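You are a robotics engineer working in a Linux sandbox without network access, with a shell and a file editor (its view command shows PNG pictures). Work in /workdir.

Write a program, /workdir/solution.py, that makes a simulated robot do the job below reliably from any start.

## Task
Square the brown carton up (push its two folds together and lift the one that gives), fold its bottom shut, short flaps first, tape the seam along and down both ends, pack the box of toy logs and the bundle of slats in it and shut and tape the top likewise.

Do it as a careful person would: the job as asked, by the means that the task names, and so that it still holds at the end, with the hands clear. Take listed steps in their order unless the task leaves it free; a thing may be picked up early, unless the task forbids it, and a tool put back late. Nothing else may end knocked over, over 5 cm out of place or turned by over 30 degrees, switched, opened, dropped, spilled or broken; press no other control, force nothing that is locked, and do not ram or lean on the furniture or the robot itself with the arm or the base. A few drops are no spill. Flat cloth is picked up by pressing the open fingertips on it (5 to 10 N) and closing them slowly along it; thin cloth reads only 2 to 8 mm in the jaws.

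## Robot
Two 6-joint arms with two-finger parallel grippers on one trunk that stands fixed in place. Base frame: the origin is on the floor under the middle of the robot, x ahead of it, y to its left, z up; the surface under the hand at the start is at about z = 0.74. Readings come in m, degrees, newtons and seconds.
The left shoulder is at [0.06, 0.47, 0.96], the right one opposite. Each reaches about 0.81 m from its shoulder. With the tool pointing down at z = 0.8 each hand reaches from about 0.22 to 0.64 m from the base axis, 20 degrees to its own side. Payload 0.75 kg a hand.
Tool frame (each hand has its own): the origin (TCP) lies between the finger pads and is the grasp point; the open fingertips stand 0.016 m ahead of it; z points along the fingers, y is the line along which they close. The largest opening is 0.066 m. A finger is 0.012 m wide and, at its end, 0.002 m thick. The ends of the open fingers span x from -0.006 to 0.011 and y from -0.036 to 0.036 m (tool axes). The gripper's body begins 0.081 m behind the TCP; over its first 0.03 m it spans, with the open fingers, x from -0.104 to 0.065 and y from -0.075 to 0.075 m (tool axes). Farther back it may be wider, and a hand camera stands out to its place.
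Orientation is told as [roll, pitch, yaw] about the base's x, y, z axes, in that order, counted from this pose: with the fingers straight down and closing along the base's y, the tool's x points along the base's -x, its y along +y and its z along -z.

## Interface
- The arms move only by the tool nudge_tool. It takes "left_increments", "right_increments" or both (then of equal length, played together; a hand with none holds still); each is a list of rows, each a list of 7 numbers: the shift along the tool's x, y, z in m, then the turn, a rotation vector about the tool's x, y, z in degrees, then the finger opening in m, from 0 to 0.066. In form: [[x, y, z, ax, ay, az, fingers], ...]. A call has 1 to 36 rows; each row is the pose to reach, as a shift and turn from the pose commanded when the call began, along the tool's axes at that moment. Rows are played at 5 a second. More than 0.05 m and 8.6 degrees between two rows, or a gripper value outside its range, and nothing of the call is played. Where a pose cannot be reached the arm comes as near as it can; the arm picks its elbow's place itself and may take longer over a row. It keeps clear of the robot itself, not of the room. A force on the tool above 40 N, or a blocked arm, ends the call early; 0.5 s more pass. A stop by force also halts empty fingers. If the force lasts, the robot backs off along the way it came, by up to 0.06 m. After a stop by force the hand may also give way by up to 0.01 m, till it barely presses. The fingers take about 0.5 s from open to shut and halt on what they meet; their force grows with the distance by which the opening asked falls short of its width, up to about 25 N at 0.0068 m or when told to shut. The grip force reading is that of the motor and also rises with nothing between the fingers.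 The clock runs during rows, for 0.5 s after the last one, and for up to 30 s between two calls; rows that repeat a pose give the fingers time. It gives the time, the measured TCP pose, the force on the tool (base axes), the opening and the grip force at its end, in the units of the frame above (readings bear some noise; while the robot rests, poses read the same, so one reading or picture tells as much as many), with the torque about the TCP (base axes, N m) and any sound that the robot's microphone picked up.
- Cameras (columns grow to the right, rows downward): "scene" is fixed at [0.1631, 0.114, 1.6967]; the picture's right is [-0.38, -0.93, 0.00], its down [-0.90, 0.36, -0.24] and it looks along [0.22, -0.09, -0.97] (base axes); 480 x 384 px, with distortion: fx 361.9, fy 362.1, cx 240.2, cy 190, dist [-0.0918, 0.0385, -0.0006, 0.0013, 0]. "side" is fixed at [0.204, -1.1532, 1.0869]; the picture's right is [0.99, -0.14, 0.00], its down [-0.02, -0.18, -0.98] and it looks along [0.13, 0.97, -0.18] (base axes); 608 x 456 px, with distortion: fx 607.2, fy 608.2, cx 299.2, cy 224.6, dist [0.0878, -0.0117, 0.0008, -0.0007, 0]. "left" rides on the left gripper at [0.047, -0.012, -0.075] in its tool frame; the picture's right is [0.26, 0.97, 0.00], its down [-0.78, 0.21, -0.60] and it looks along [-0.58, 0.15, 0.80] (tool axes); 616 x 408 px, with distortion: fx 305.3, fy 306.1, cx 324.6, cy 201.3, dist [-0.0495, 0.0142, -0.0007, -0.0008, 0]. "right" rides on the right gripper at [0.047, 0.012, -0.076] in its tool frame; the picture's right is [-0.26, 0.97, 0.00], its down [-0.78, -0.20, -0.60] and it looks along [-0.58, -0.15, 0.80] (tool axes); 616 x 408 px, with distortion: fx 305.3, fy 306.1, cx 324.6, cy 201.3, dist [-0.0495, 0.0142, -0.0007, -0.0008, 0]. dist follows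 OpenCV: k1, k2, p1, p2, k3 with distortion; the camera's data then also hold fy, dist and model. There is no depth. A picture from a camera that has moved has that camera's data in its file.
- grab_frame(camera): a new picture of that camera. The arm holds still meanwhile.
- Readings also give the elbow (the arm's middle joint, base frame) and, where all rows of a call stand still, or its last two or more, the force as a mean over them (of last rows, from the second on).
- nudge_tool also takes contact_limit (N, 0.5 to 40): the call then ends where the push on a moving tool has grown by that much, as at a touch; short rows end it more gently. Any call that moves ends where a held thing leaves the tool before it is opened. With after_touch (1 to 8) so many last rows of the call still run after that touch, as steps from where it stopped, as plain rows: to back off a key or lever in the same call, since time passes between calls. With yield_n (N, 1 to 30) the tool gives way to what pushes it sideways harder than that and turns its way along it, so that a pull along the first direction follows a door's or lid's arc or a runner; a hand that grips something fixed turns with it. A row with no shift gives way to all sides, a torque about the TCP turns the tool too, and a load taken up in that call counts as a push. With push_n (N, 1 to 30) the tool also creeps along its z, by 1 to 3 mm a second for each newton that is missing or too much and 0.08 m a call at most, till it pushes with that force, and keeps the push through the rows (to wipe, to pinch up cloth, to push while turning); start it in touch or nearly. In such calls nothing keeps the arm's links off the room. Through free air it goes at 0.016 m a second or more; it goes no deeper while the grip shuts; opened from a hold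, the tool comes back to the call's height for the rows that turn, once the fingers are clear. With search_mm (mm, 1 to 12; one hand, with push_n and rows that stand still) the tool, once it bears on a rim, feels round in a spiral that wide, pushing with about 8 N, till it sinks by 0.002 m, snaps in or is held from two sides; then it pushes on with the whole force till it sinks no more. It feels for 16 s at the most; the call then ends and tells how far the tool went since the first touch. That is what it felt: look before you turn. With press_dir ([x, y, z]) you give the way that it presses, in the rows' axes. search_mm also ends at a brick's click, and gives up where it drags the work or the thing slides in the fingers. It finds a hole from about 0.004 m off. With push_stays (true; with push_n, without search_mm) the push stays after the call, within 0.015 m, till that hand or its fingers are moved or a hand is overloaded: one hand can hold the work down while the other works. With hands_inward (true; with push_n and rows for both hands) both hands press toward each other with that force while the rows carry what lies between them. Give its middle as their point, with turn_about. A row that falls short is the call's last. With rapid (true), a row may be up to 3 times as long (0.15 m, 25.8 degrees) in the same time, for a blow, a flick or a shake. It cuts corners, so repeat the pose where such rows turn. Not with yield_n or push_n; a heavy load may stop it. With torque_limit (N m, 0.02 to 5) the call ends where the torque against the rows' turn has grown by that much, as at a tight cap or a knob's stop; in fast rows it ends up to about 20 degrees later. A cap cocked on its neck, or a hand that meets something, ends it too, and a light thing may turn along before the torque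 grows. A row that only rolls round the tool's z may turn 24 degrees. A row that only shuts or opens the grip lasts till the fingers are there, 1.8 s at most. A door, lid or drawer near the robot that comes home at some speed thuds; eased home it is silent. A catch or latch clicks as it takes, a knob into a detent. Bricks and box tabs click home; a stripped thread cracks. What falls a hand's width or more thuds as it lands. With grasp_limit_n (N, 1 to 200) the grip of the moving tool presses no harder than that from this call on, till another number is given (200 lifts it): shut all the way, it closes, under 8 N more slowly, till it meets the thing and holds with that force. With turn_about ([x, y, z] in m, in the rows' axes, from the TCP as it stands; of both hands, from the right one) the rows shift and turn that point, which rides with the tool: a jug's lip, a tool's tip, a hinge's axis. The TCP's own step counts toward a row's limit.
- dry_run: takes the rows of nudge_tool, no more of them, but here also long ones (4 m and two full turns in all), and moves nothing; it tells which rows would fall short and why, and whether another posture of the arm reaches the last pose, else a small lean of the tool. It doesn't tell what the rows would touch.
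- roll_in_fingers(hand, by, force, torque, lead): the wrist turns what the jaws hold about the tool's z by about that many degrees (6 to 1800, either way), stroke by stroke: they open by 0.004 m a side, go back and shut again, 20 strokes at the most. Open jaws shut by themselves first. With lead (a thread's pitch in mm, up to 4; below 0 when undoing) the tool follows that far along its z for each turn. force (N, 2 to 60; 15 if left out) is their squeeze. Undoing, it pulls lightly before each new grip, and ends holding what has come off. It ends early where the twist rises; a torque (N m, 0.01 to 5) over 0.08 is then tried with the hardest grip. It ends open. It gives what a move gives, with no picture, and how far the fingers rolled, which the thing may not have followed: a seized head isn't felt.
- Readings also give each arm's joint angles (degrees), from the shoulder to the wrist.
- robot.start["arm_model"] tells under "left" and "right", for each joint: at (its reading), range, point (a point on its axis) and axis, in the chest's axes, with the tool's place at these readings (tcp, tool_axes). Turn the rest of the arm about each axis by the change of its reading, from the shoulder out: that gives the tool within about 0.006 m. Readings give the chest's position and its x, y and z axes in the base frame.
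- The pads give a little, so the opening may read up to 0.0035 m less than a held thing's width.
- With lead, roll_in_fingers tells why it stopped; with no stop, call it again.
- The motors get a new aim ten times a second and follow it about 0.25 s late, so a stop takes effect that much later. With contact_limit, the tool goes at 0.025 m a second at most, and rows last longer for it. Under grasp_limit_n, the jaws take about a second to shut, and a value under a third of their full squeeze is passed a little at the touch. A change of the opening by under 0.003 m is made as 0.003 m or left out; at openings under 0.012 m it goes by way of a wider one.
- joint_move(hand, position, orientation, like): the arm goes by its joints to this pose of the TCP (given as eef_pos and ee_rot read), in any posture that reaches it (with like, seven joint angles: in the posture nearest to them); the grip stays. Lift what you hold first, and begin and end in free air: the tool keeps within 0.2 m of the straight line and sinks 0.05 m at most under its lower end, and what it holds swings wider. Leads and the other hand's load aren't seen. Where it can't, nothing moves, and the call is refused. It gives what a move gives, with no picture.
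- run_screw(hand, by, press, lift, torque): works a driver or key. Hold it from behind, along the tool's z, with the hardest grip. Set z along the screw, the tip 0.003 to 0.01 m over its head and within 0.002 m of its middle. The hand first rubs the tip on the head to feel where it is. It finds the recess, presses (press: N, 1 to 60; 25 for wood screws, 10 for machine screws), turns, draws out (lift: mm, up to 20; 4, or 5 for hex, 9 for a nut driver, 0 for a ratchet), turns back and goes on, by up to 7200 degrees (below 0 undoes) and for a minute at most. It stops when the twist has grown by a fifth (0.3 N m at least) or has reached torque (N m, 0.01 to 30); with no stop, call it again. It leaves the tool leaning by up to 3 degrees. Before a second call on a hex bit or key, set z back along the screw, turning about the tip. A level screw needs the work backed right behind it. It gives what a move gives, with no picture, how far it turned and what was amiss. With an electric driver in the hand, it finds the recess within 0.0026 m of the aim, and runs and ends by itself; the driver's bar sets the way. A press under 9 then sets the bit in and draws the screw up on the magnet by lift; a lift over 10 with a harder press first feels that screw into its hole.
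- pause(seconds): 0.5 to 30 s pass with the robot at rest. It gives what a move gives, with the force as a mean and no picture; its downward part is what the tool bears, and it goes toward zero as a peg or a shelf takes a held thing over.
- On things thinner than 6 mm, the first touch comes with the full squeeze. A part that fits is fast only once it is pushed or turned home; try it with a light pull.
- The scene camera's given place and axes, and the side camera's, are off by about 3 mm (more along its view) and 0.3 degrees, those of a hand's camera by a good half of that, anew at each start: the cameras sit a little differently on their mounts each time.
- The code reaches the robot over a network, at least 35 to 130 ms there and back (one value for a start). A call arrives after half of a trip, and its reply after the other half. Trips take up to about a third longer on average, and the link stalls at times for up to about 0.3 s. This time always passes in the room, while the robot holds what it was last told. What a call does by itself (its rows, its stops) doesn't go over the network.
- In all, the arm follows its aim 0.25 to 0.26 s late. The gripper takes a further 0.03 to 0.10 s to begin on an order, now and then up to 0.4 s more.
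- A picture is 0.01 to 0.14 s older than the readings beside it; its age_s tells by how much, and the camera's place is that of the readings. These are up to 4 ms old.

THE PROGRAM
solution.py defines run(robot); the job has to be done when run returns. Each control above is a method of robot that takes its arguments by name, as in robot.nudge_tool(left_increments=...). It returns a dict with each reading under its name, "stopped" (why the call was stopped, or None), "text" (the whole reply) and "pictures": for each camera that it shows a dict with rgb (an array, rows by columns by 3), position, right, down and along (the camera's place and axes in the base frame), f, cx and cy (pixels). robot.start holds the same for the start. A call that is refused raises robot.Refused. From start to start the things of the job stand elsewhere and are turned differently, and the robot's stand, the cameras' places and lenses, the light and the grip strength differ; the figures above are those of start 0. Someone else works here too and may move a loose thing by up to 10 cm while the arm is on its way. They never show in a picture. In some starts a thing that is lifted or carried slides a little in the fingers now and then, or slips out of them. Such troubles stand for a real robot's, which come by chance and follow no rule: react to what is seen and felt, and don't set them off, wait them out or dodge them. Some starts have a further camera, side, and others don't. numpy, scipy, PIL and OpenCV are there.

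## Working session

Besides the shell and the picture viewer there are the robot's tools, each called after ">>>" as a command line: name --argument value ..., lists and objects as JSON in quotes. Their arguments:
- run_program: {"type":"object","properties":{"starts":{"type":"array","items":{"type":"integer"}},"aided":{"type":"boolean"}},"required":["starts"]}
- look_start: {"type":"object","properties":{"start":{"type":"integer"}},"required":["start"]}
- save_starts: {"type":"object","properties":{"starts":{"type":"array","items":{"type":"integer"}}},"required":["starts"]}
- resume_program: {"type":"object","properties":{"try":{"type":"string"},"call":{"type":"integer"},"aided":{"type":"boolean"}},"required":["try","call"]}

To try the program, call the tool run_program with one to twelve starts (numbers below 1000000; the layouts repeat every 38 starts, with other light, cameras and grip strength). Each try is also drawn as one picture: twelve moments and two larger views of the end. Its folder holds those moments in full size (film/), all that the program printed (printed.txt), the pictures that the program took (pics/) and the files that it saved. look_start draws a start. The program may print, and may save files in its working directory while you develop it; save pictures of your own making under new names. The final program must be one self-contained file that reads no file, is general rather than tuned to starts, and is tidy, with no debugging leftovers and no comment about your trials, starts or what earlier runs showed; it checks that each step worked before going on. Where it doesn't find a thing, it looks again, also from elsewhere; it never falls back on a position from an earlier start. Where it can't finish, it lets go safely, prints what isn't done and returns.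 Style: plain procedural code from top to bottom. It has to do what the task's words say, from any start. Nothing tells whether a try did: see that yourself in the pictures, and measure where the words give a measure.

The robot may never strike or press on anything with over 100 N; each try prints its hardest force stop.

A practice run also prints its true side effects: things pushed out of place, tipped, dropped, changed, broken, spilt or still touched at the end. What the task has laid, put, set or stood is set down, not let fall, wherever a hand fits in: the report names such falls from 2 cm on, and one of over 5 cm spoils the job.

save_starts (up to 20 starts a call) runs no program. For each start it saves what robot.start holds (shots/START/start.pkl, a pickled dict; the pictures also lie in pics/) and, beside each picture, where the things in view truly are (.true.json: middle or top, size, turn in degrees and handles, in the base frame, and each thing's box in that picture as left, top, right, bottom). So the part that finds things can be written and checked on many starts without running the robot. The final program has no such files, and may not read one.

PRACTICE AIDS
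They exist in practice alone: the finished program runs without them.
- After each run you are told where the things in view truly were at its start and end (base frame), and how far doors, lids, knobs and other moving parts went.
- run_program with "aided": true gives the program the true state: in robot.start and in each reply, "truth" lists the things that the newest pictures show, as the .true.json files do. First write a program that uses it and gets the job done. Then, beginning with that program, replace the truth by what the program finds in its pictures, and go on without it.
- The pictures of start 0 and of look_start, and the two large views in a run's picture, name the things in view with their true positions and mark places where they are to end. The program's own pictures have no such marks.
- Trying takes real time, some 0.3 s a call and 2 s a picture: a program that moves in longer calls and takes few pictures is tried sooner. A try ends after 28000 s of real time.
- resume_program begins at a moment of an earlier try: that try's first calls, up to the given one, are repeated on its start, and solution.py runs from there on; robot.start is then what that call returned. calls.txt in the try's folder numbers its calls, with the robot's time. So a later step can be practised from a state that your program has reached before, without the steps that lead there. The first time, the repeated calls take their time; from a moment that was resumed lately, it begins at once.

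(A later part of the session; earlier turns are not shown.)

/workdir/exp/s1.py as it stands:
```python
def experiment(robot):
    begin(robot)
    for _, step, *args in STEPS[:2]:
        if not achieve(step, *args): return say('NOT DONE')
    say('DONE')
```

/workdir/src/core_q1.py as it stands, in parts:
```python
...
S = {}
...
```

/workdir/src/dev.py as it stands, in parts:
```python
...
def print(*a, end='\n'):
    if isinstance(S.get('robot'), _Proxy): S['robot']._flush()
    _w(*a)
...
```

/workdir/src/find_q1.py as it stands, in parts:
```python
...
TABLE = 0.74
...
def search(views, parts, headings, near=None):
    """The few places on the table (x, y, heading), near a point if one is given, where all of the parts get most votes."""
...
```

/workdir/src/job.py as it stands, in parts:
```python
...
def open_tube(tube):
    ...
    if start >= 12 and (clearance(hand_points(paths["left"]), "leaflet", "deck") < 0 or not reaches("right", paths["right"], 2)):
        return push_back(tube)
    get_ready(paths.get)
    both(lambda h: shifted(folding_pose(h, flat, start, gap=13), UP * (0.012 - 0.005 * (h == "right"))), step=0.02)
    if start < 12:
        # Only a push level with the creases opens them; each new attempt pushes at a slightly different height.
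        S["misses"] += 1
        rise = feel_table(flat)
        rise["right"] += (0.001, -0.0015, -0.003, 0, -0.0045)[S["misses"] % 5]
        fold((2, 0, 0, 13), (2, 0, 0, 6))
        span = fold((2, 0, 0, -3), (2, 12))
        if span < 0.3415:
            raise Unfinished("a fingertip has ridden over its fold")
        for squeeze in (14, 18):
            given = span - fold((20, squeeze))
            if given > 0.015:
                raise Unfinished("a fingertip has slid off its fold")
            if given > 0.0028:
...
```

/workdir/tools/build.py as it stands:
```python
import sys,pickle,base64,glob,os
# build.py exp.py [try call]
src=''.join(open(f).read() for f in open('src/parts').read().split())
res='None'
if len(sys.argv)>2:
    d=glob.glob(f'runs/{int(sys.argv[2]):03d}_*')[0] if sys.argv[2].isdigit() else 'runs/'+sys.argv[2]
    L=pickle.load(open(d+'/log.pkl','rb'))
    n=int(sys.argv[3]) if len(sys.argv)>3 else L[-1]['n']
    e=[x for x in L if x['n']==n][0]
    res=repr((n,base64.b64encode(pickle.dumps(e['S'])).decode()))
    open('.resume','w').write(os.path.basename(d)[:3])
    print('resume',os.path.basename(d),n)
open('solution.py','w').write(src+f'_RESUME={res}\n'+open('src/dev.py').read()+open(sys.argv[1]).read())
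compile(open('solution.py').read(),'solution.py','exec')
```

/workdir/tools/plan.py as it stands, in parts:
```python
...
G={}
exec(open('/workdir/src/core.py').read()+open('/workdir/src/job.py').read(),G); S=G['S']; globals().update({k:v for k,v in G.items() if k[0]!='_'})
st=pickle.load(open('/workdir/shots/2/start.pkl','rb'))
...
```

```bash
cd /workdir && sed -n '39,54p;66,81p;93,110p;157,172p;184,199p;226,246p' runs/115_start69/log.txt | cut -c1-210
```

```text
-- open_tube
#40 t66 | l [484 75 860] e[-1 3 2] a0.3 F[-10  7  1] w54.0
#41 t69 | r [425 -311 864] e[1 -1 0] a0.2 F[2 0 4] w54.0
  READY [ 2 -1] -0.8
#45 t71 | l [483 72 771] e[-2 0 1] a0.2 F[2 -2 2] w54.0 | r [426 -310 770] e[1 0 0] a0.1 F[2 0 3] w54.0
#46 t72 | l [483 72 765] e[-2 0 1] a0.3 F[2 -2 3] w54.0 | r [425 -310 764] e[1 -1 0] a0.0 F[2 1 3] w54.0
#47 t73 | l [482 73 762] e[-3 1 -1] a0.4 F[-6 5 2] w54.0 | r [424 -310 760] e[0 -1 -2] a0.2 F[1 0 4] w54.0
#48 t74 | l [483 73 759] e[-2 1 -1] a0.5 F[-11  8  4] w53.8 | r [424 -310 759] e[0 -1 -1] a0.2 F[1 -1 4] w54.0
#49 t74 | l [483 72 759] e[-2 0 1] a0.5 F[-11  9  5] w53.8 | r [423 -310 758] e[-1 -1 -1] a0.3 F[-2 -1 5] w54.0
#50 t75 | l [485 71 759] e[0 -1 3] a0.6 F[-2 3 6] w54.5 | r [423 -310 756] e[-1 -1 0] a0.3 F[-2 -2 5] w53.9
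#51 t76 | r [423 -310 756] e[-1 -1 2] a0.3 F[-5 -4 9] w53.8
#52 t77 | r [424 -310 756] e[-1 -1 4] a0.3 F[-14 -7 15] w53.8
  TABLE {'left': np.float64(1.6), 'right': np.float64(-1.4)}
#53 t78 | l [485 66 762] e[1 0 2] a0.2 F[-11  8  2] w54.0 | r [426 -303 761] e[1 -1 0] a0.3 F[-8 -3 2] w54.0
#54 t79 | l [481 52 767] e[-2 -7 7] a1.3 F[12 -6 -2] w53.9 | r [426 -294 761] e[0 3 0] a0.4 F[5 -3 -3] w54.0
Trouble: a fingertip has ridden over its fold
-- open_tube
#62 t98 | l [488 81 862] e[2 0 4] a0.4 F[-11  7  0] w55.0
#63 t101 | r [428 -302 864] e[1 -1 0] a0.1 F[2 0 3] w53.8
  READY [ 2 -1] -1.0
#67 t103 | l [485 81 771] e[0 0 1] a0.4 F[2 -2 3] w55.0 | r [428 -300 772] e[1 1 1] a0.1 F[2 0 4] w53.8
#68 t104 | l [484 82 764] e[-1 1 -1] a0.4 F[-4 3 3] w55.0 | r [428 -300 765] e[1 1 0] a0.3 F[3 1 4] w53.8
#69 t105 | l [484 82 763] e[-1 1 0] a0.4 F[-5 3 3] w55.0 | r [428 -300 763] e[0 1 1] a0.2 F[3 1 4] w53.8
#70 t106 | l [484 82 759] e[-1 1 -1] a0.6 F[-10  8  3] w54.9 | r [428 -300 760] e[0 1 0] a0.2 F[2 0 4] w53.8
#71 t106 | l [486 81 759] e[0 0 1] a0.3 F[-4 6 5] w55.2 | r [427 -300 758] e[-1 1 0] a0.0 F[1 0 3] w53.8
#72 t107 | l [487 80 759] e[1 -1 2] a0.2 F[-11  9  4] w55.6 | r [427 -300 756] e[-1 1 0] a0.1 F[-2 -1 7] w53.8
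#73 t108 | r [427 -300 756] e[-1 1 2] a0.1 F[-7 -4 9] w53.9
#74 t109 | r [427 -300 756] e[-1 1 4] a0.3 F[-6 -4 13] w54.5
  TABLE {'left': np.float64(1.4), 'right': np.float64(-1.2)}
#75 t110 | l [484 73 762] e[0 -1 2] a0.3 F[-10  8  2] w55.0 | r [429 -294 760] e[1 0 0] a0.2 F[-8 -4 2] w53.8
#76 t112 | l [481 61 766] e[-2 -7 7] a1.3 F[13 -5 -4] w55.0 | r [429 -287 758] e[0 1 -1] a0.1 F[9 0 -6] w53.8
Trouble: a fingertip has ridden over its fold
-- open_tube
#84 t131 | l [490 89 859] e[2 1 1] a0.4 F[-10  9  1] w54.0
#85 t134 | r [428 -294 864] e[0 0 0] a0.2 F[2 0 4] w55.9
  READY [1 0] -0.6
#89 t136 | l [487 88 768] e[-1 0 -2] a0.4 F[-3 4 3] w54.0 | r [428 -294 772] e[0 -1 1] a0.1 F[3 1 4] w55.9
#90 t137 | l [487 87 763] e[-1 -1 -1] a0.5 F[-4 2 4] w54.0 | r [427 -294 764] e[-1 0 -1] a0.3 F[2 1 4] w55.9
#91 t138 | l [486 88 761] e[-2 0 -2] a0.6 F[-8 6 3] w54.0 | r [427 -294 761] e[-1 -1 -1] a0.3 F[0 -1 2] w55.9
#92 t138 | l [486 86 760] e[-2 -2 0] a0.3 F[0 1 4] w54.0 | r [427 -294 760] e[-1 0 0] a0.3 F[2 0 4] w55.9
#93 t139 | l [486 86 759] e[-2 -2 1] a0.4 F[-7 6 5] w54.0 | r [427 -294 759] e[-2 0 1] a0.4 F[0 0 4] w55.9
#94 t140 | l [486 86 759] e[-2 -2 3] a0.4 F[-12  9  7] w53.5 | r [426 -294 757] e[-2 -1 0] a0.5 F[-2 -2 4] w55.9
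#95 t141 | r [428 -292 756] e[0 1 2] a0.4 F[2 0 5] w55.9
#96 t142 | r [428 -292 756] e[0 1 4] a0.4 F[-2 -1 10] w56.1
  TABLE {'left': np.float64(1.7), 'right': np.float64(-1.0)}
#97 t143 | l [487 81 761] e[0 -1 1] a0.2 F[-11  9  3] w54.0 | r [428 -286 762] e[-1 1 -1] a0.3 F[-8 -3 1] w55.9
#98 t144 | l [488 76 760] e[2 1 0] a0.2 F[2 7 -5] w54.0 | r [429 -281 763] e[-1 0 0] a0.2 F[-1 -8 -3] w55.9
#99 t147 | l [488 79 759] e[2 3 -1] a0.5 F[12 4 -7] w54.0 | r [432 -277 803] e[1 -2 -1] a0.3 F[8 -9 -4] w55.9
#100 t148 | l [481 68 762] e[-5 -8 1] a0.7 F[2 1 -5] w54.0 | r [429 -270 804] e[-2 5 0] a0.7 F[0 2 -6] w55.9
Trouble: a fingertip has slid off its fold
-- open_tube
#151 t213 | l [493 79 858] e[0 -1 -1] a0.3 F[-10  8  0] w54.0
#152 t215 | r [429 -302 866] e[1 -1 2] a0.2 F[1 0 4] w55.6
  READY [ 2 -1] -0.7
#156 t217 | l [492 79 771] e[-1 -1 0] a0.5 F[2 -2 2] w54.0 | r [428 -300 773] e[0 1 2] a0.3 F[2 1 4] w55.6
#157 t218 | l [491 79 763] e[-2 0 -1] a0.4 F[-3 2 3] w54.0 | r [427 -300 766] e[0 1 2] a0.3 F[2 1 4] w55.6
#158 t219 | l [491 79 762] e[-3 0 -1] a0.3 F[-6 4 3] w54.0 | r [427 -300 763] e[-1 1 0] a0.4 F[0 0 3] w55.6
#159 t220 | l [491 79 759] e[-3 0 -1] a0.4 F[-9 6 4] w53.9 | r [427 -300 760] e[-1 1 0] a0.4 F[0 0 4] w55.6
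#160 t220 | l [491 79 759] e[-2 0 1] a0.3 F[-10  8  4] w53.6 | r [426 -301 757] e[-2 0 -1] a0.5 F[-2 -1 4] w55.6
#161 t221 | l [492 78 759] e[-1 -1 3] a0.5 F[-4 5 7] w54.6 | r [428 -299 756] e[0 2 0] a0.5 F[3 0 6] w55.7
#162 t222 | r [428 -299 756] e[0 2 2] a0.6 F[3 -1 11] w55.9
#163 t223 | r [428 -299 756] e[0 2 4] a0.6 F[-1 -2 14] w55.9
  TABLE {'left': np.float64(1.8), 'right': np.float64(-1.2)}
#164 t224 | l [493 72 761] e[1 0 1] a0.2 F[-11  9  2] w54.0 | r [426 -295 757] e[-2 -1 -2] a0.3 F[-7 -3 2] w55.6
#165 t226 | l [488 58 767] e[-4 -9 7] a1.4 F[14 -9 -5] w54.0 | r [429 -285 758] e[-1 3 0] a0.5 F[1 -1 -2] w55.6
Trouble: a fingertip has ridden over its fold
-- open_tube
#173 t245 | l [496 88 857] e[2 1 -1] a0.4 F[-10  8  0] w55.0
#174 t248 | r [428 -292 866] e[-1 1 2] a0.2 F[3 0 4] w56.6
  READY [ 2 -1] -0.8
#178 t250 | l [492 86 772] e[-2 -1 1] a0.2 F[2 -1 3] w55.0 | r [428 -292 771] e[-1 2 0] a0.1 F[3 2 3] w56.6
#179 t250 | l [491 87 763] e[-3 0 -1] a0.4 F[-6 4 3] w55.0 | r [428 -292 764] e[-2 1 -1] a0.1 F[2 0 3] w56.6
#180 t251 | l [491 88 760] e[-3 0 -2] a0.5 F[-9 6 2] w55.0 | r [428 -292 762] e[-1 1 -1] a0.1 F[3 1 4] w56.6
#181 t252 | l [491 87 759] e[-3 0 -1] a0.6 F[-10  8  4] w54.9 | r [427 -293 760] e[-2 1 -1] a0.1 F[1 0 4] w56.6
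#182 t253 | l [493 86 759] e[-1 -1 1] a0.2 F[-5 5 4] w55.0 | r [427 -293 758] e[-2 1 -1] a0.2 F[1 1 5] w56.6
#183 t254 | l [493 86 759] e[-1 -1 3] a0.3 F[-11  8  6] w55.4 | r [427 -294 756] e[-2 0 0] a0.4 F[-1 -2 10] w57.1
#184 t254 | r [427 -293 756] e[-3 0 2] a0.5 F[-10 -4 17] w55.7
#185 t255 | r [427 -293 756] e[-3 0 4] a0.5 F[-16 -8 20] w55.9
  TABLE {'left': np.float64(1.5), 'right': np.float64(-1.4)}
#186 t257 | l [492 81 762] e[-1 1 2] a0.1 F[-11  9  2] w55.0 | r [429 -287 761] e[-2 0 -2] a0.1 F[-7 -3 3] w54.0
#187 t258 | l [487 64 767] e[-4 -11  7] a1.4 F[13 -9 -4] w55.0 | r [431 -277 763] e[-1 4 -1] a0.2 F[6 1 -4] w54.0
Trouble: a fingertip has ridden over its fold
-- open_tube
#208 t298 | l [497 83 859] e[-1 0 1] a0.2 F[-10  8  1] w54.0
#209 t300 | r [434 -295 865] e[1 2 1] a0.3 F[2 0 4] w56.4
  READY [2 0] -0.9
#213 t302 | l [494 82 769] e[-3 -1 -2] a0.5 F[-3 2 4] w54.0 | r [433 -296 771] e[0 2 0] a0.5 F[2 1 4] w56.4
#214 t303 | l [494 82 763] e[-3 -1 -2] a0.4 F[-5 3 4] w54.0 | r [433 -296 763] e[0 2 -1] a0.4 F[1 0 3] w56.4
#215 t304 | l [494 83 759] e[-4 0 -3] a0.6 F[-11  8  3] w54.0 | r [432 -297 760] e[-1 1 -2] a0.2 F[2 0 3] w56.4
#216 t305 | l [495 82 760] e[-2 -1 -1] a0.4 F[-13 10  6] w53.8 | r [432 -297 759] e[-1 1 -2] a0.3 F[1 0 4] w56.4
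#217 t305 | l [496 82 760] e[-2 -1 1] a0.4 F[-11  9  6] w53.6 | r [431 -297 757] e[-1 1 -1] a0.2 F[2 0 4] w56.4
#218 t306 | l [496 81 760] e[-1 -2 3] a0.6 F[-5 5 8] w54.7 | r [431 -297 756] e[-2 1 0] a0.3 F[-4 -2 7] w56.3
#219 t307 | r [431 -297 756] e[-2 1 2] a0.2 F[-7 -3 13] w56.7
#220 t308 | r [431 -297 756] e[-2 1 4] a0.5 F[-8 -6 20] w55.4
  TABLE {'left': np.float64(1.8), 'right': np.float64(-1.4)}
#221 t310 | l [498 77 760] e[2 1 0] a0.2 F[-12  9  3] w54.0 | r [432 -291 759] e[-1 -1 -2] a0.3 F[-8 -4 1] w53.8
#222 t311 | l [497 72 761] e[2 2 1] a0.2 F[0 10 -3] w54.0 | r [434 -284 761] e[-1 0 0] a0.2 F[7 -5 -2] w53.8
#223 t313 | l [496 73 759] e[1 1 -1] a0.5 F[17 -1 -6] w54.0 | r [436 -278 802] e[0 2 0] a0.2 F[5 -6 -3] w53.8
#224 t321 | l [493 40 785] e[3 6 -3] a0.6 F[10 -4 -7] w54.0 | r [450 -197 896] e[0 -1 3] a0.9 F[-8 -9 19] w53.8
#225 t323 | l [502 111 928] e[0 2 1] a0.3 F[10 -5 -3] w65.9
#226 t329 | r [472 -104 842] e[4 -13 -9] a1.8 F[-12 -14 11] w54.0
#227 t334 | r [441 -247 894] e[0 -1 -1] a0.2 F[9 5 -1] w53.8
#228 t336 | r [437 -261 950] e[-2 1 -2] a0.3 F[0 0 -5] w53.8
```

```bash
cd /workdir && cat > /tmp/fs.py <<'E'
import glob,re,numpy as np
rows=[]
for d in sorted(glob.glob('runs/*')):
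    n=int(d[5:8])
    if n<88: continue
    try: L=open(d+'/log.txt').read().split('\n')
    except: continue
    for i,l in enumerate(L):
        if l.startswith('  TABLE'):
            def g(s,h):
                m=re.search(r'\| '+h+r' \[\s*(-?\d+)\s+(-?\d+)\s+(-?\d+)\] e\[\s*(-?\d+)\s+(-?\d+)\s+(-?\d+)\]',s)
                return None if not m else [int(v) for v in m.groups()]
            c={h:next(g(x,h) for x in L[:i][::-1] if x.startswith('#') and g(x,h)) for h in 'lr'}
            j=next((k for k in range(i+1,len(L)) if not L[k].startswith('#')),len(L)-1)
            M=L[i+1:j]
            if len(M)<2: continue
            out=L[j][:45] if L[j].startswith('Trouble') and len(M)<6 else 'ok'
            a,b=M[0],M[1]
            try: rows.append((g(a,'l')[2]-c['l'][2], g(a,'l')[5], g(b,'l')[2]-c['l'][2], g(b,'l')[4],'|', g(a,'r')[2]-c['r'][2], g(b,'r')[2]-c['r'][2], g(b,'r')[4], out, d[5:]))
            except Exception as e: pass
import collections
print(len(rows))
for r in rows:
    if r[8]!='ok': print(r)
print('left dz approach: ', sorted(collections.Counter((r[0],r[8]=='ok') for r in rows).items()))
print('left dz pushed: ', sorted(collections.Counter((r[2],r[8]=='ok') for r in rows).items()))
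print('right dz pushed: ', sorted(collections.Counter((r[6],r[8]=='ok') for r in rows).items()))
E
python3 /tmp/fs.py
```

```text
130
(0, -1, 7, -10, '|', 4, 7, 7, 'Trouble: a fingertip has ridden over its fold', '097_start12')
(0, -1, 6, -9, '|', 7, 9, 8, 'Trouble: a fingertip has ridden over its fold', '097_start12')
(0, 0, 9, -10, '|', 3, 5, 7, 'Trouble: a fingertip has ridden over its fold', '097_start12')
(0, -1, 7, -10, '|', 10, 10, 10, 'Trouble: a fingertip has ridden over its fold', '097_start12')
(1, 0, 1, 2, '|', 8, 9, -1, 'Trouble: a fingertip has slid off its fold', '097_start18')
(1, 0, 5, -8, '|', 6, 8, 12, 'Trouble: a fingertip has ridden over its fold', '097_start9')
(1, 0, 1, 1, '|', 6, 6, -1, 'Trouble: a fingertip has slid off its fold', '097_start9')
(1, 0, 1, 1, '|', 3, 5, -1, 'Trouble: a fingertip has slid off its fold', '097_start9')
(1, 0, 1, 0, '|', 7, 7, -1, 'Trouble: a fingertip has slid off its fold', '097_start9')
(1, 0, 1, 0, '|', 4, 5, -1, 'Trouble: a fingertip has slid off its fold', '097_start9')
(1, 0, 1, 0, '|', 2, 5, -1, 'Trouble: a fingertip has slid off its fold', '097_start9')
(2, 1, 0, -5, '|', 6, 8, 10, 'Trouble: a fingertip has ridden over its fold', '099_start13')
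(0, -1, -2, 3, '|', 9, 8, 0, 'Trouble: a fingertip has slid off its fold', '099_start14')
(1, 0, 1, -1, '|', 5, 6, 1, "Trouble: the folds of the carton don't give", '099_start14')
(1, 0, 0, 1, '|', 7, 9, -1, 'Trouble: a fingertip has slid off its fold', '099_start16')
(2, 1, 3, -5, '|', 5, 6, 11, 'Trouble: a fingertip has ridden over its fold', '099_start19')
(1, 1, 1, -4, '|', 7, 8, 10, 'Trouble: a fingertip has ridden over its fold', '099_start19')
(1, 0, 0, 0, '|', 2, 3, 0, 'Trouble: a fingertip has slid off its fold', '099_start19')
(1, 1, 3, -5, '|', 8, 9, 10, 'Trouble: a fingertip has ridden over its fold', '099_start19')
(0, 0, 0, 0, '|', 2, 2, -1, 'Trouble: a fingertip has slid off its fold', '099_start19')
(0, 0, 3, -6, '|', 5, 6, 10, 'Trouble: a fingertip has ridden over its fold', '099_start19')
(0, 0, 0, -3, '|', 6, 8, 8, 'Trouble: a fingertip has ridden over its fold', '099_start19')
(0, 0, -1, 1, '|', 2, 4, 0, 'Trouble: a fingertip has slid off its fold', '099_start19')
(1, 0, 0, -4, '|', 8, 8, 10, 'Trouble: a fingertip has ridden over its fold', '099_start19')
(1, 0, 0, 1, '|', 2, 3, 0, 'Trouble: a fingertip has slid off its fold', '099_start19')
(0, 0, -1, 1, '|', 4, 5, 0, 'Trouble: a fingertip has slid off its fold', '099_start19')
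(1, 0, 3, -4, '|', 7, 8, 10, 'Trouble: a fingertip has ridden over its fold', '099_start19')
(1, 0, 0, 1, '|', 7, 7, 0, 'Trouble: a fingertip has slid off its fold', '099_start20')
(1, 0, 0, 2, '|', 8, 9, 0, 'Trouble: a fingertip has slid off its fold', '099_start20')
(1, 0, 0, 2, '|', 6, 7, -1, "Trouble: the folds of the carton don't give", '099_start32')
(0, -1, 0, 2, '|', 8, 8, 0, 'Trouble: a fingertip has slid off its fold', '099_start32')
(3, 2, 1, 0, '|', 6, 6, -1, 'Trouble: a fingertip has slid off its fold', '099_start5')
(1, 1, 2, -7, '|', 5, 7, 10, 'Trouble: a fingertip has ridden over its fold', '099_start9')
(1, 0, 2, -7, '|', 7, 8, 12, 'Trouble: a fingertip has ridden over its fold', '099_start9')
(1, 0, 1, -2, '|', 5, 6, 4, 'Trouble: a fingertip has ridden over its fold', '099_start9')
(1, 0, 0, -7, '|', 11, 11, 12, 'Trouble: a fingertip has ridden over its fold', '099_start9')
(1, 1, 0, 1, '|', 2, 2, -1, 'Trouble: a fingertip has slid off its fold', '099_start9')
(2, 1, 1, -6, '|', 6, 8, 12, 'Trouble: a fingertip has ridden over its fold', '099_start9')
(1, 0, 1, -7, '|', 8, 10, 12, 'Trouble: a fingertip has ridden over its fold', '099_start9')
(0, 0, 2, -3, '|', 6, 7, 7, 'Trouble: a fingertip has ridden over its fold', '099_start9')
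(0, 0, 1, -7, '|', 9, 12, 13, 'Trouble: a fingertip has ridden over its fold', '099_start9')
(1, 1, 6, -5, '|', 4, 5, 2, 'Trouble: a fingertip has ridden over its fold', '102_start31')
(2, 2, 6, -8, '|', 3, 4, 0, 'Trouble: a fingertip has ridden over its fold', '102_start31')
(2, 2, 7, -7, '|', 6, 7, 2, 'Trouble: a fingertip has ridden over its fold', '102_start31')
(3, 2, 7, -7, '|', 4, 3, 2, 'Trouble: a fingertip has ridden over its fold', '102_start31')
(3, 2, 1, 1, '|', 7, 7, 0, "Trouble: the folds of the carton don't give", '102_start31')
(3, 3, 5, -2, '|', 3, 4, -1, 'Trouble: a fingertip has slid off its fold', '110_start5')
(3, 2, 8, -7, '|', 5, 5, 3, 'Trouble: a fingertip has ridden over its fold', '115_start69')
(3, 2, 7, -7, '|', 4, 2, 1, 'Trouble: a fingertip has ridden over its fold', '115_start69')
(2, 1, 1, 1, '|', 6, 7, 0, 'Trouble: a fingertip has slid off its fold', '115_start69')
(2, 1, 8, -9, '|', 1, 2, 3, 'Trouble: a fingertip has ridden over its fold', '115_start69')
(3, 2, 8, -11, '|', 5, 7, 4, 'Trouble: a fingertip has ridden over its fold', '115_start69')
left dz approach:  [((0, False), 13), ((0, True), 28), ((1, False), 25), ((1, True), 36), ((2, False), 7), ((2, True), 14), ((3, False), 7)]
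left dz pushed:  [((-2, False), 1), ((-1, False), 2), ((-1, True), 1), ((0, False), 13), ((0, True), 39), ((1, False), 15), ((1, True), 32), ((2, False), 3), ((2, True), 5), ((3, False), 4), ((3, True), 1), ((5, False), 2), ((6, False), 3), ((7, False), 5), ((8, False), 3), ((9, False), 1)]
right dz pushed:  [((2, False), 4), ((2, True), 1), ((3, False), 3), ((3, True), 6), ((4, False), 3), ((4, True), 19), ((5, False), 7), ((5, True), 31), ((6, False), 6), ((6, True), 19), ((7, False), 10), ((7, True), 2), ((8, False), 10), ((9, False), 5), ((10, False), 2), ((11, False), 1), ((12, False), 1)]
```

```bash
cd /workdir && python3 - <<'E'
s=open('src/job.py').read()
a='''        rise["right"] += (0.001, -0.0015, -0.003, 0, -0.0045)[S["misses"] % 5]
'''
assert a in s
s=s.replace(a,'''        rise["left"] -= 0.002
'''+a)
open('src/job.py','w').write(s)
E
python3 tools/build.py exp/s1.py
```

```text
(no output)
```

>>> run_program --starts '[69,31,5,9,19,12]' --aided true

```text
start 69: the program ran to its end; ended at 146 s after 81 calls; force stops 0; side effects: none; picture: runs/116_start69/film.png
truly, at the start (base frame, m): brown carton middle [0.437, -0.06, 0.742], turned -90.0 degrees; box of toy logs middle [0.367, 0.13, 0.761], turned 0.0 degrees; brown carton inside top [0.397, -0.06, 0.813], turned -90.0 degrees; bundle of slats middle [0.522, 0.156, 0.755], turned 6.0 degrees; brown carton back bottom flap middle [0.356, -0.2, 0.751], turned to 0.0 degrees (shut 90.0, open 0.0); brown carton back wall middle [0.437, -0.2, 0.751], turned to 178.0 degrees (shut 90.0, open 0.0); brown carton right bottom flap middle [0.36, -0.235, 0.744], turned to -0.0 degrees (shut 90.0, open 0.0); brown carton front bottom flap middle [0.356, -0.06, 0.742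], turned to 0.0 degrees (shut 90.0, open 0.0); brown carton left bottom flap middle [0.36, -0.025, 0.748], turned to 0.0 degrees (shut 90.0, open 0.0); brown carton back top flap middle [0.518, -0.2, 0.751], turned to 0.0 degrees (shut 90.0, open 0.0); brown carton left wall middle [0.437, -0.025, 0.748], turned to 2.0 degrees (shut 90.0, open 0.0); brown carton front top flap middle [0.518, -0.06, 0.742], turned to 0.0 degrees (shut 90.0, open 0.0); brown carton left top flap middle [0.514, -0.025, 0.748], turned to 0.0 degrees (shut 90.0, open 0.0); red tape gun middle [0.456, -0.415, 0.769], turned 0.0 degrees; carton leaflet middle [0.741, -0.13, 0.873], turned -90.0 degrees
truly, at the end (base frame, m): brown carton middle [0.31, -0.199, 0.856], turned -45.0 degrees; box of toy logs middle [0.367, 0.13, 0.761], turned 0.0 degrees; brown carton inside top [0.36, -0.148, 0.896], turned -45.0 degrees; bundle of slats middle [0.522, 0.156, 0.755], turned 6.0 degrees; brown carton right bottom flap middle [0.44, -0.227, 0.934], turned to 0.0 degrees (shut 90.0, open 0.0); brown carton front bottom flap middle [0.31, -0.199, 0.938], turned to 0.2 degrees (shut 90.0, open 0.0); brown carton right wall middle [0.44, -0.227, 0.856], turned to 85.4 degrees (shut 90.0, open 0.0); brown carton back bottom flap middle [0.418, -0.105, 0.938], turned to 0.1 degrees (shut 90.0, open 0.0); red tape gun middle [0.456, -0.415, 0.769], turned 0.0 degrees; brown carton right top flap middle [0.44, -0.227, 0.779], turned to -0.0 degrees (shut 90.0, open 0.0); brown carton back wall middle [0.418, -0.105, 0.856], turned to 94.6 degrees (shut 90.0, open 0.0); brown carton left bottom flap middle [0.288, -0.077, 0.934], turned to 0.0 degrees (shut 90.0, open 0.0); brown carton front top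 flap middle [0.31, -0.199, 0.775], turned to 0.2 degrees (shut 90.0, open 0.0)
truly, parts that move: brown carton back bottom flap turns from 90 (shut) to 0 (open) degrees: 0 at the start, 0 to 0.1 on the way, 0.1 at the end; brown carton back wall turns from 90 (shut) to 0 (open) degrees: 178 at the start, 45 to 178 on the way, 94.6 at the end; brown carton right bottom flap turns from 90 (shut) to 0 (open) degrees: -0 at the start, -0 to -0 on the way, 0 at the end; brown carton front bottom flap turns from 90 (shut) to 0 (open) degrees: 0 at the start, 0 to 0.2 on the way, 0.2 at the end; brown carton left bottom flap turns from 90 (shut) to 0 (open) degrees: 0 at the start, 0 to 0 on the way, 0 at the end; brown carton back top flap turns from 90 (shut) to 0 (open) degrees: 0 at the start, 0 to 0.3 on the way, 0.3 at the end; brown carton left wall turns from 90 (shut) to 0 (open) degrees: 2 at the start, 2 to 135 on the way, 85.4 at the end; brown carton front top flap turns from 90 (shut) to 0 (open) degrees: 0 at the start, 0 to 0.3 on the way, 0.2 at the end

start 31: the program ran to its end; ended at 173 s after 95 calls; force stops 0; side effects: none; picture: runs/116_start31/film.png
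truly, at the start (base frame, m): brown carton middle [0.437, -0.06, 0.742], turned -90.0 degrees; box of toy logs middle [0.367, 0.13, 0.761], turned 0.0 degrees; brown carton inside top [0.397, -0.06, 0.813], turned -90.0 degrees; bundle of slats middle [0.522, 0.156, 0.755], turned 6.0 degrees; brown carton back bottom flap middle [0.356, -0.2, 0.751], turned to 0.0 degrees (shut 90.0, open 0.0); brown carton front bottom flap middle [0.356, -0.06, 0.742], turned to 0.0 degrees (shut 90.0, open 0.0); brown carton left bottom flap middle [0.36, -0.025, 0.748], turned to 0.0 degrees (shut 90.0, open 0.0); brown carton right bottom flap middle [0.36, -0.235, 0.744], turned to -0.0 degrees (shut 90.0, open 0.0); brown carton back wall middle [0.437, -0.2, 0.751], turned to 178.0 degrees (shut 90.0, open 0.0); brown carton left wall middle [0.437, -0.025, 0.748], turned to 2.0 degrees (shut 90.0, open 0.0); brown carton right wall middle [0.437, -0.235, 0.744], turned to 2.0 degrees (shut 90.0, open 0.0); brown carton back top flap middle [0.518, -0.2, 0.751], turned to 0.0 degrees (shut 90.0, open 0.0); brown carton front top flap middle [0.518, -0.06, 0.742], turned to 0.0 degrees (shut 90.0, open 0.0); brown carton left top flap middle [0.514, -0.025, 0.748], turned to 0.0 degrees (shut 90.0, open 0.0); brown carton right top flap middle [0.514, -0.235, 0.744], turned to -0.0 degrees (shut 90.0, open 0.0); red tape gun middle [0.456, -0.415, 0.769], turned 0.0 degrees
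truly, at the end (base frame, m): brown carton middle [0.308, -0.199, 0.856], turned -45.0 degrees; box of toy logs middle [0.367, 0.13, 0.761], turned 0.0 degrees; brown carton inside top [0.359, -0.148, 0.896], turned -45.0 degrees; bundle of slats middle [0.522, 0.156, 0.755], turned 6.0 degrees; brown carton right bottom flap middle [0.439, -0.229, 0.934], turned to 0.0 degrees (shut 90.0, open 0.0); brown carton front bottom flap middle [0.308, -0.199, 0.938], turned to 0.2 degrees (shut 90.0, open 0.0); brown carton right wall middle [0.44, -0.228, 0.856], turned to 83.9 degrees (shut 90.0, open 0.0); brown carton back bottom flap middle [0.419, -0.108, 0.938], turned to 0.0 degrees (shut 90.0, open 0.0); red tape gun middle [0.456, -0.415, 0.769], turned 0.0 degrees; brown carton right top flap middle [0.439, -0.229, 0.779], turned to -0.0 degrees (shut 90.0, open 0.0); brown carton back wall middle [0.419, -0.108, 0.856], turned to 96.1 degrees (shut 90.0, open 0.0); brown carton left bottom flap middle [0.288, -0.078, 0.934], turned to 0.0 degrees (shut 90.0, open 0.0); brown carton front top flap middle [0.309, -0.198, 0.775], turned to 1.5 degrees (shut 90.0, open 0.0)
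truly, parts that move: brown carton back bottom flap turns from 90 (shut) to 0 (open) degrees: 0 at the start, 0 to 0 on the way, 0 at the end; brown carton front bottom flap turns from 90 (shut) to 0 (open) degrees: 0 at the start, 0 to 0.2 on the way, 0.2 at the end; brown carton left bottom flap turns from 90 (shut) to 0 (open) degrees: 0 at the start, 0 to 0 on the way, 0 at the end; brown carton right bottom flap turns from 90 (shut) to 0 (open) degrees: -0 at the start, -0 to -0 on the way, 0 at the end; brown carton back wall turns from 90 (shut) to 0 (open) degrees: 178 at the start, 45 to 178 on the way, 96.1 at the end; brown carton left wall turns from 90 (shut) to 0 (open) degrees: 2 at the start, 2 to 135 on the way, 83.9 at the end; brown carton right wall turns from 90 (shut) to 0 (open) degrees: 2 at the start, 2 to 135 on the way, 83.9 at the end; brown carton back top flap turns from 90 (shut) to 0 (open) degrees: 0 at the start, 0 to 0 on the way, 0 at the end

start 5: the program ran to its end; ended at 123 s after 68 calls; force stops 0; side effects: none; picture: runs/116_start5/film.png
truly, at the start (base frame, m): brown carton middle [0.414, -0.074, 0.742], turned -90.0 degrees; box of toy logs middle [0.32, 0.132, 0.761], turned 108.0 degrees; brown carton inside top [0.375, -0.074, 0.813], turned -90.0 degrees; bundle of slats middle [0.465, 0.156, 0.755], turned -12.0 degrees; brown carton back bottom flap middle [0.334, -0.214, 0.751], turned to 0.0 degrees (shut 90.0, open 0.0); brown carton front bottom flap middle [0.333, -0.074, 0.742], turned to 0.0 degrees (shut 90.0, open 0.0); brown carton right bottom flap middle [0.338, -0.249, 0.744], turned to -0.0 degrees (shut 90.0, open 0.0); brown carton back wall middle [0.416, -0.213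, 0.751], turned to 178.0 degrees (shut 90.0, open 0.0); brown carton left bottom flap middle [0.337, -0.039, 0.748], turned to 0.0 degrees (shut 90.0, open 0.0); brown carton right wall middle [0.416, -0.249, 0.744], turned to 2.0 degrees (shut 90.0, open 0.0); brown carton left wall middle [0.414, -0.038, 0.748], turned to 2.0 degrees (shut 90.0, open 0.0); brown carton back top flap middle [0.497, -0.213, 0.751], turned to 0.0 degrees (shut 90.0, open 0.0); brown carton right top flap middle [0.493, -0.248, 0.744], turned to -0.0 degrees (shut 90.0, open 0.0); brown carton front top flap middle [0.496, -0.073, 0.742], turned to 0.0 degrees (shut 90.0, open 0.0); brown carton left top flap middle [0.491, -0.038, 0.748], turned to 0.0 degrees (shut 90.0, open 0.0); red tape gun middle [0.442, -0.448, 0.769], turned 11.0 degrees
truly, at the end (base frame, m): brown carton middle [0.311, -0.199, 0.856], turned -44.0 degrees; box of toy logs middle [0.32, 0.132, 0.761], turned 108.0 degrees; brown carton inside top [0.362, -0.148, 0.896], turned -44.0 degrees; bundle of slats middle [0.465, 0.156, 0.755], turned -12.0 degrees; brown carton right bottom flap middle [0.442, -0.227, 0.934], turned to -0.0 degrees (shut 90.0, open 0.0); brown carton front bottom flap middle [0.312, -0.199, 0.938], turned to 0.2 degrees (shut 90.0, open 0.0); brown carton right wall middle [0.442, -0.227, 0.856], turned to 84.8 degrees (shut 90.0, open 0.0); brown carton back bottom flap middle [0.42, -0.106, 0.938], turned to 0.0 degrees (shut 90.0, open 0.0); red tape gun middle [0.442, -0.448, 0.769], turned 11.0 degrees; brown carton right top flap middle [0.442, -0.227, 0.779], turned to -0.0 degrees (shut 90.0, open 0.0); brown carton back wall middle [0.42, -0.106, 0.856], turned to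 95.2 degrees (shut 90.0, open 0.0); brown carton left bottom flap middle [0.29, -0.078, 0.934], turned to 0.0 degrees (shut 90.0, open 0.0); brown carton front top flap middle [0.311, -0.199, 0.775], turned to -0.0 degrees (shut 90.0, open 0.0)
truly, parts that move: brown carton back bottom flap turns from 90 (shut) to 0 (open) degrees: 0 at the start, 0 to 0 on the way, 0 at the end; brown carton front bottom flap turns from 90 (shut) to 0 (open) degrees: 0 at the start, 0 to 0.2 on the way, 0.2 at the end; brown carton right bottom flap turns from 90 (shut) to 0 (open) degrees: -0 at the start, -0 to -0 on the way, -0 at the end; brown carton back wall turns from 90 (shut) to 0 (open) degrees: 178 at the start, 45 to 178 on the way, 95.2 at the end; brown carton left bottom flap turns from 90 (shut) to 0 (open) degrees: 0 at the start, 0 to 0 on the way, 0 at the end; brown carton right wall turns from 90 (shut) to 0 (open) degrees: 2 at the start, 2 to 135 on the way, 84.8 at the end; brown carton left wall turns from 90 (shut) to 0 (open) degrees: 2 at the start, 2 to 135 on the way, 84.8 at the end; brown carton back top flap turns from 90 (shut) to 0 (open) degrees: 0 at the start, 0 to 1 on the way, 1 at the end

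start 9: the program ran to its end; ended at 147 s after 80 calls; force stops 0; side effects: none; picture: runs/116_start9/film.png
truly, at the start (base frame, m): brown carton middle [0.47, -0.034, 0.742], turned -83.0 degrees; box of toy logs middle [0.404, 0.237, 0.761], turned 0.0 degrees; brown carton inside top [0.431, -0.039, 0.813], turned -83.0 degrees; bundle of slats middle [0.434, 0.17, 0.755], turned 3.0 degrees; brown carton back bottom flap middle [0.406, -0.183, 0.751], turned to 0.0 degrees (shut 90.0, open 0.0); brown carton front bottom flap middle [0.389, -0.044, 0.742], turned to 0.0 degrees (shut 90.0, open 0.0); brown carton right bottom flap middle [0.415, -0.217, 0.744], turned to -0.0 degrees (shut 90.0, open 0.0); brown carton left bottom flap middle [0.389, -0.009, 0.748], turned to 0.0 degrees (shut 90.0, open 0.0); brown carton back wall middle [0.487, -0.173, 0.751], turned to 178.0 degrees (shut 90.0, open 0.0); brown carton left wall middle [0.466, 0.001, 0.748], turned to 2.0 degrees (shut 90.0, open 0.0); brown carton back top flap middle [0.568, -0.163, 0.751], turned to 0.0 degrees (shut 90.0, open 0.0); red tape gun middle [0.435, -0.359, 0.769], turned -8.0 degrees; brown carton front top flap middle [0.551, -0.024, 0.742], turned to 0.0 degrees (shut 90.0, open 0.0); brown carton left top flap middle [0.542, 0.01, 0.748], turned to 0.0 degrees (shut 90.0, open 0.0); carton leaflet middle [0.715, -0.038, 0.873], turned -84.0 degrees
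truly, at the end (base frame, m): brown carton middle [0.314, -0.196, 0.856], turned -44.0 degrees; box of toy logs middle [0.404, 0.237, 0.761], turned 0.0 degrees; brown carton inside top [0.364, -0.145, 0.896], turned -44.0 degrees; bundle of slats middle [0.434, 0.17, 0.755], turned 3.0 degrees; brown carton right bottom flap middle [0.445, -0.224, 0.934], turned to -0.0 degrees (shut 90.0, open 0.0); brown carton front bottom flap middle [0.314, -0.196, 0.938], turned to 0.2 degrees (shut 90.0, open 0.0); brown carton right wall middle [0.445, -0.224, 0.856], turned to 84.5 degrees (shut 90.0, open 0.0); brown carton back bottom flap middle [0.423, -0.103, 0.938], turned to 0.1 degrees (shut 90.0, open 0.0); red tape gun middle [0.436, -0.359, 0.769], turned -8.0 degrees; brown carton right top flap middle [0.445, -0.224, 0.779], turned to -0.0 degrees (shut 90.0, open 0.0); brown carton back wall middle [0.423, -0.103, 0.856], turned to 95.5 degrees (shut 90.0, open 0.0); brown carton left bottom flap middle [0.292, -0.075, 0.934], turned to 0.0 degrees (shut 90.0, open 0.0); brown carton front top flap middle [0.314, -0.196, 0.775], turned to 0.7 degrees (shut 90.0, open 0.0)
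truly, parts that move: brown carton back bottom flap turns from 90 (shut) to 0 (open) degrees: 0 at the start, 0 to 0.1 on the way, 0.1 at the end; brown carton front bottom flap turns from 90 (shut) to 0 (open) degrees: 0 at the start, 0 to 0.2 on the way, 0.2 at the end; brown carton right bottom flap turns from 90 (shut) to 0 (open) degrees: -0 at the start, -0 to -0 on the way, -0 at the end; brown carton left bottom flap turns from 90 (shut) to 0 (open) degrees: 0 at the start, 0 to 0 on the way, 0 at the end; brown carton back wall turns from 90 (shut) to 0 (open) degrees: 178 at the start, 45 to 178 on the way, 95.5 at the end; brown carton left wall turns from 90 (shut) to 0 (open) degrees: 2 at the start, 2 to 135.1 on the way, 84.5 at the end; brown carton back top flap turns from 90 (shut) to 0 (open) degrees: 0 at the start, 0 to 0.6 on the way, 0.6 at the end; brown carton front top flap turns from 90 (shut) to 0 (open) degrees: 0 at the start, 0 to 0.7 on the way, 0.7 at the end

start 19: the program ran to its end; ended at 147 s after 83 calls; force stops 0; side effects: none; picture: runs/116_start19/film.png
truly, at the start (base frame, m): brown carton middle [0.445, -0.086, 0.742], turned -76.0 degrees; box of toy logs middle [0.338, 0.125, 0.761], turned 75.0 degrees; brown carton inside top [0.407, -0.095, 0.813], turned -76.0 degrees; bundle of slats middle [0.486, 0.12, 0.755], turned -25.0 degrees; brown carton back bottom flap middle [0.4, -0.241, 0.751], turned to 0.0 degrees (shut 90.0, open 0.0); brown carton front bottom flap middle [0.366, -0.105, 0.742], turned to 0.0 degrees (shut 90.0, open 0.0); brown carton back wall middle [0.479, -0.222, 0.751], turned to 178.0 degrees (shut 90.0, open 0.0); brown carton left bottom flap middle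 [0.362, -0.07, 0.748], turned to 0.0 degrees (shut 90.0, open 0.0); brown carton right bottom flap middle [0.412, -0.274, 0.744], turned to -0.0 degrees (shut 90.0, open 0.0); brown carton left wall middle [0.437, -0.052, 0.748], turned to 2.0 degrees (shut 90.0, open 0.0); brown carton back top flap middle [0.558, -0.202, 0.751], turned to 0.0 degrees (shut 90.0, open 0.0); brown carton front top flap middle [0.524, -0.067, 0.742], turned to 0.0 degrees (shut 90.0, open 0.0); brown carton left top flap middle [0.512, -0.033, 0.748], turned to 0.0 degrees (shut 90.0, open 0.0); brown carton right top flap middle [0.562, -0.237, 0.744], turned to -0.0 degrees (shut 90.0, open 0.0); red tape gun middle [0.445, -0.442, 0.769], turned -2.0 degrees; carton leaflet middle [0.748, -0.158, 0.873], turned -90.0 degrees
truly, at the end (base frame, m): brown carton middle [0.315, -0.195, 0.856], turned -44.0 degrees; box of toy logs middle [0.338, 0.125, 0.761], turned 75.0 degrees; brown carton inside top [0.365, -0.144, 0.896], turned -44.0 degrees; bundle of slats middle [0.486, 0.12, 0.755], turned -25.0 degrees; brown carton right bottom flap middle [0.446, -0.222, 0.934], turned to -0.0 degrees (shut 90.0, open 0.0); brown carton front bottom flap middle [0.315, -0.195, 0.938], turned to 0.2 degrees (shut 90.0, open 0.0); brown carton right wall middle [0.446, -0.222, 0.856], turned to 85.1 degrees (shut 90.0, open 0.0); brown carton back bottom flap middle [0.423, -0.1, 0.938], turned to 0.0 degrees (shut 90.0, open 0.0); red tape gun middle [0.445, -0.442, 0.769], turned -2.0 degrees; brown carton right top flap middle [0.446, -0.222, 0.779], turned to -0.0 degrees (shut 90.0, open 0.0); brown carton back wall middle [0.423, -0.1, 0.856], turned to 94.9 degrees (shut 90.0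, open 0.0); brown carton left bottom flap middle [0.292, -0.074, 0.934], turned to 0.0 degrees (shut 90.0, open 0.0); brown carton front top flap middle [0.315, -0.195, 0.775], turned to 0.6 degrees (shut 90.0, open 0.0)
truly, parts that move: brown carton back bottom flap turns from 90 (shut) to 0 (open) degrees: 0 at the start, 0 to 0 on the way, 0 at the end; brown carton front bottom flap turns from 90 (shut) to 0 (open) degrees: 0 at the start, 0 to 0.2 on the way, 0.2 at the end; brown carton back wall turns from 90 (shut) to 0 (open) degrees: 178 at the start, 45 to 178 on the way, 94.9 at the end; brown carton left bottom flap turns from 90 (shut) to 0 (open) degrees: 0 at the start, 0 to 0 on the way, 0 at the end; brown carton right bottom flap turns from 90 (shut) to 0 (open) degrees: -0 at the start, -0 to -0 on the way, -0 at the end; brown carton left wall turns from 90 (shut) to 0 (open) degrees: 2 at the start, 2 to 135.1 on the way, 85.1 at the end; brown carton back top flap turns from 90 (shut) to 0 (open) degrees: 0 at the start, 0 to 0.2 on the way, 0.2 at the end; brown carton front top flap turns from 90 (shut) to 0 (open) degrees: 0 at the start, 0 to 0.6 on the way, 0.6 at the end

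start 12: the program ran to its end; ended at 143 s after 80 calls; force stops 0; side effects: none; picture: runs/116_start12/film.png
truly, at the start (base frame, m): brown carton middle [0.437, -0.06, 0.742], turned -90.0 degrees; box of toy logs middle [0.308, 0.143, 0.761], turned 113.0 degrees; brown carton inside top [0.397, -0.06, 0.813], turned -90.0 degrees; bundle of slats middle [0.601, 0.161, 0.755], turned -162.0 degrees; packing scale tare button middle [0.285, 0.741, 0.899], slid to -0.0 (shut 0.0, open 0.002); packing scale middle [0.23, 0.827, 0.889], turned 0.0 degrees; brown carton back bottom flap middle [0.356, -0.2, 0.751], turned to 0.0 degrees (shut 90.0, open 0.0); brown carton back wall middle [0.437, -0.2, 0.751], turned to 178.0 degrees (shut 90.0, open 0.0); brown carton front bottom flap middle [0.356, -0.06, 0.742], turned to 0.0 degrees (shut 90.0, open 0.0); brown carton left bottom flap middle [0.36, -0.025, 0.748], turned to 0.0 degrees (shut 90.0, open 0.0); brown carton left wall middle [0.437, -0.025, 0.748], turned to 2.0 degrees (shut 90.0, open 0.0); brown carton back top flap middle [0.518, -0.2, 0.751], turned to 0.0 degrees (shut 90.0, open 0.0); brown carton front top flap middle [0.518, -0.06, 0.742], turned to 0.0 degrees (shut 90.0, open 0.0); brown carton left top flap middle [0.514, -0.025, 0.748], turned to 0.0 degrees (shut 90.0, open 0.0); red tape gun middle [0.456, -0.414, 0.769], turned 0.0 degrees
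truly, at the end (base frame, m): brown carton middle [0.313, -0.194, 0.856], turned -44.0 degrees; box of toy logs middle [0.308, 0.143, 0.761], turned 113.0 degrees; brown carton inside top [0.363, -0.142, 0.896], turned -44.0 degrees; bundle of slats middle [0.601, 0.161, 0.755], turned -162.0 degrees; brown carton right bottom flap middle [0.444, -0.222, 0.934], turned to -0.0 degrees (shut 90.0, open 0.0); brown carton front bottom flap middle [0.314, -0.194, 0.938], turned to 0.2 degrees (shut 90.0, open 0.0); brown carton right wall middle [0.445, -0.221, 0.856], turned to 84.7 degrees (shut 90.0, open 0.0); brown carton back bottom flap middle [0.422, -0.1, 0.938], turned to 0.0 degrees (shut 90.0, open 0.0); red tape gun middle [0.456, -0.414, 0.769], turned 0.0 degrees; brown carton right top flap middle [0.444, -0.222, 0.779], turned to 0.0 degrees (shut 90.0, open 0.0); brown carton back wall middle [0.422, -0.1, 0.856], turned to 95.3 degrees (shut 90.0, open 0.0); brown carton left bottom flap middle [0.291, -0.072, 0.934], turned to 0.0 degrees (shut 90.0, open 0.0); brown carton front top flap middle [0.314, -0.194, 0.775], turned to 0.4 degrees (shut 90.0, open 0.0)
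truly, parts that move: packing scale tare button slides from 0 (shut) to 2 (open) mm: -0 at the start, -0 to -0 on the way, -0 at the end; brown carton back bottom flap turns from 90 (shut) to 0 (open) degrees: 0 at the start, 0 to 0 on the way, 0 at the end; brown carton back wall turns from 90 (shut) to 0 (open) degrees: 178 at the start, 45 to 178 on the way, 95.3 at the end; brown carton front bottom flap turns from 90 (shut) to 0 (open) degrees: 0 at the start, 0 to 0.2 on the way, 0.2 at the end; brown carton left bottom flap turns from 90 (shut) to 0 (open) degrees: 0 at the start, 0 to 0 on the way, 0 at the end; brown carton left wall turns from 90 (shut) to 0 (open) degrees: 2 at the start, 2 to 135.1 on the way, 84.7 at the end; brown carton back top flap turns from 90 (shut) to 0 (open) degrees: 0 at the start, 0 to 1.5 on the way, 1.5 at the end; brown carton front top flap turns from 90 (shut) to 0 (open) degrees: 0 at the start, 0 to 0.4 on the way, 0.4 at the end
```

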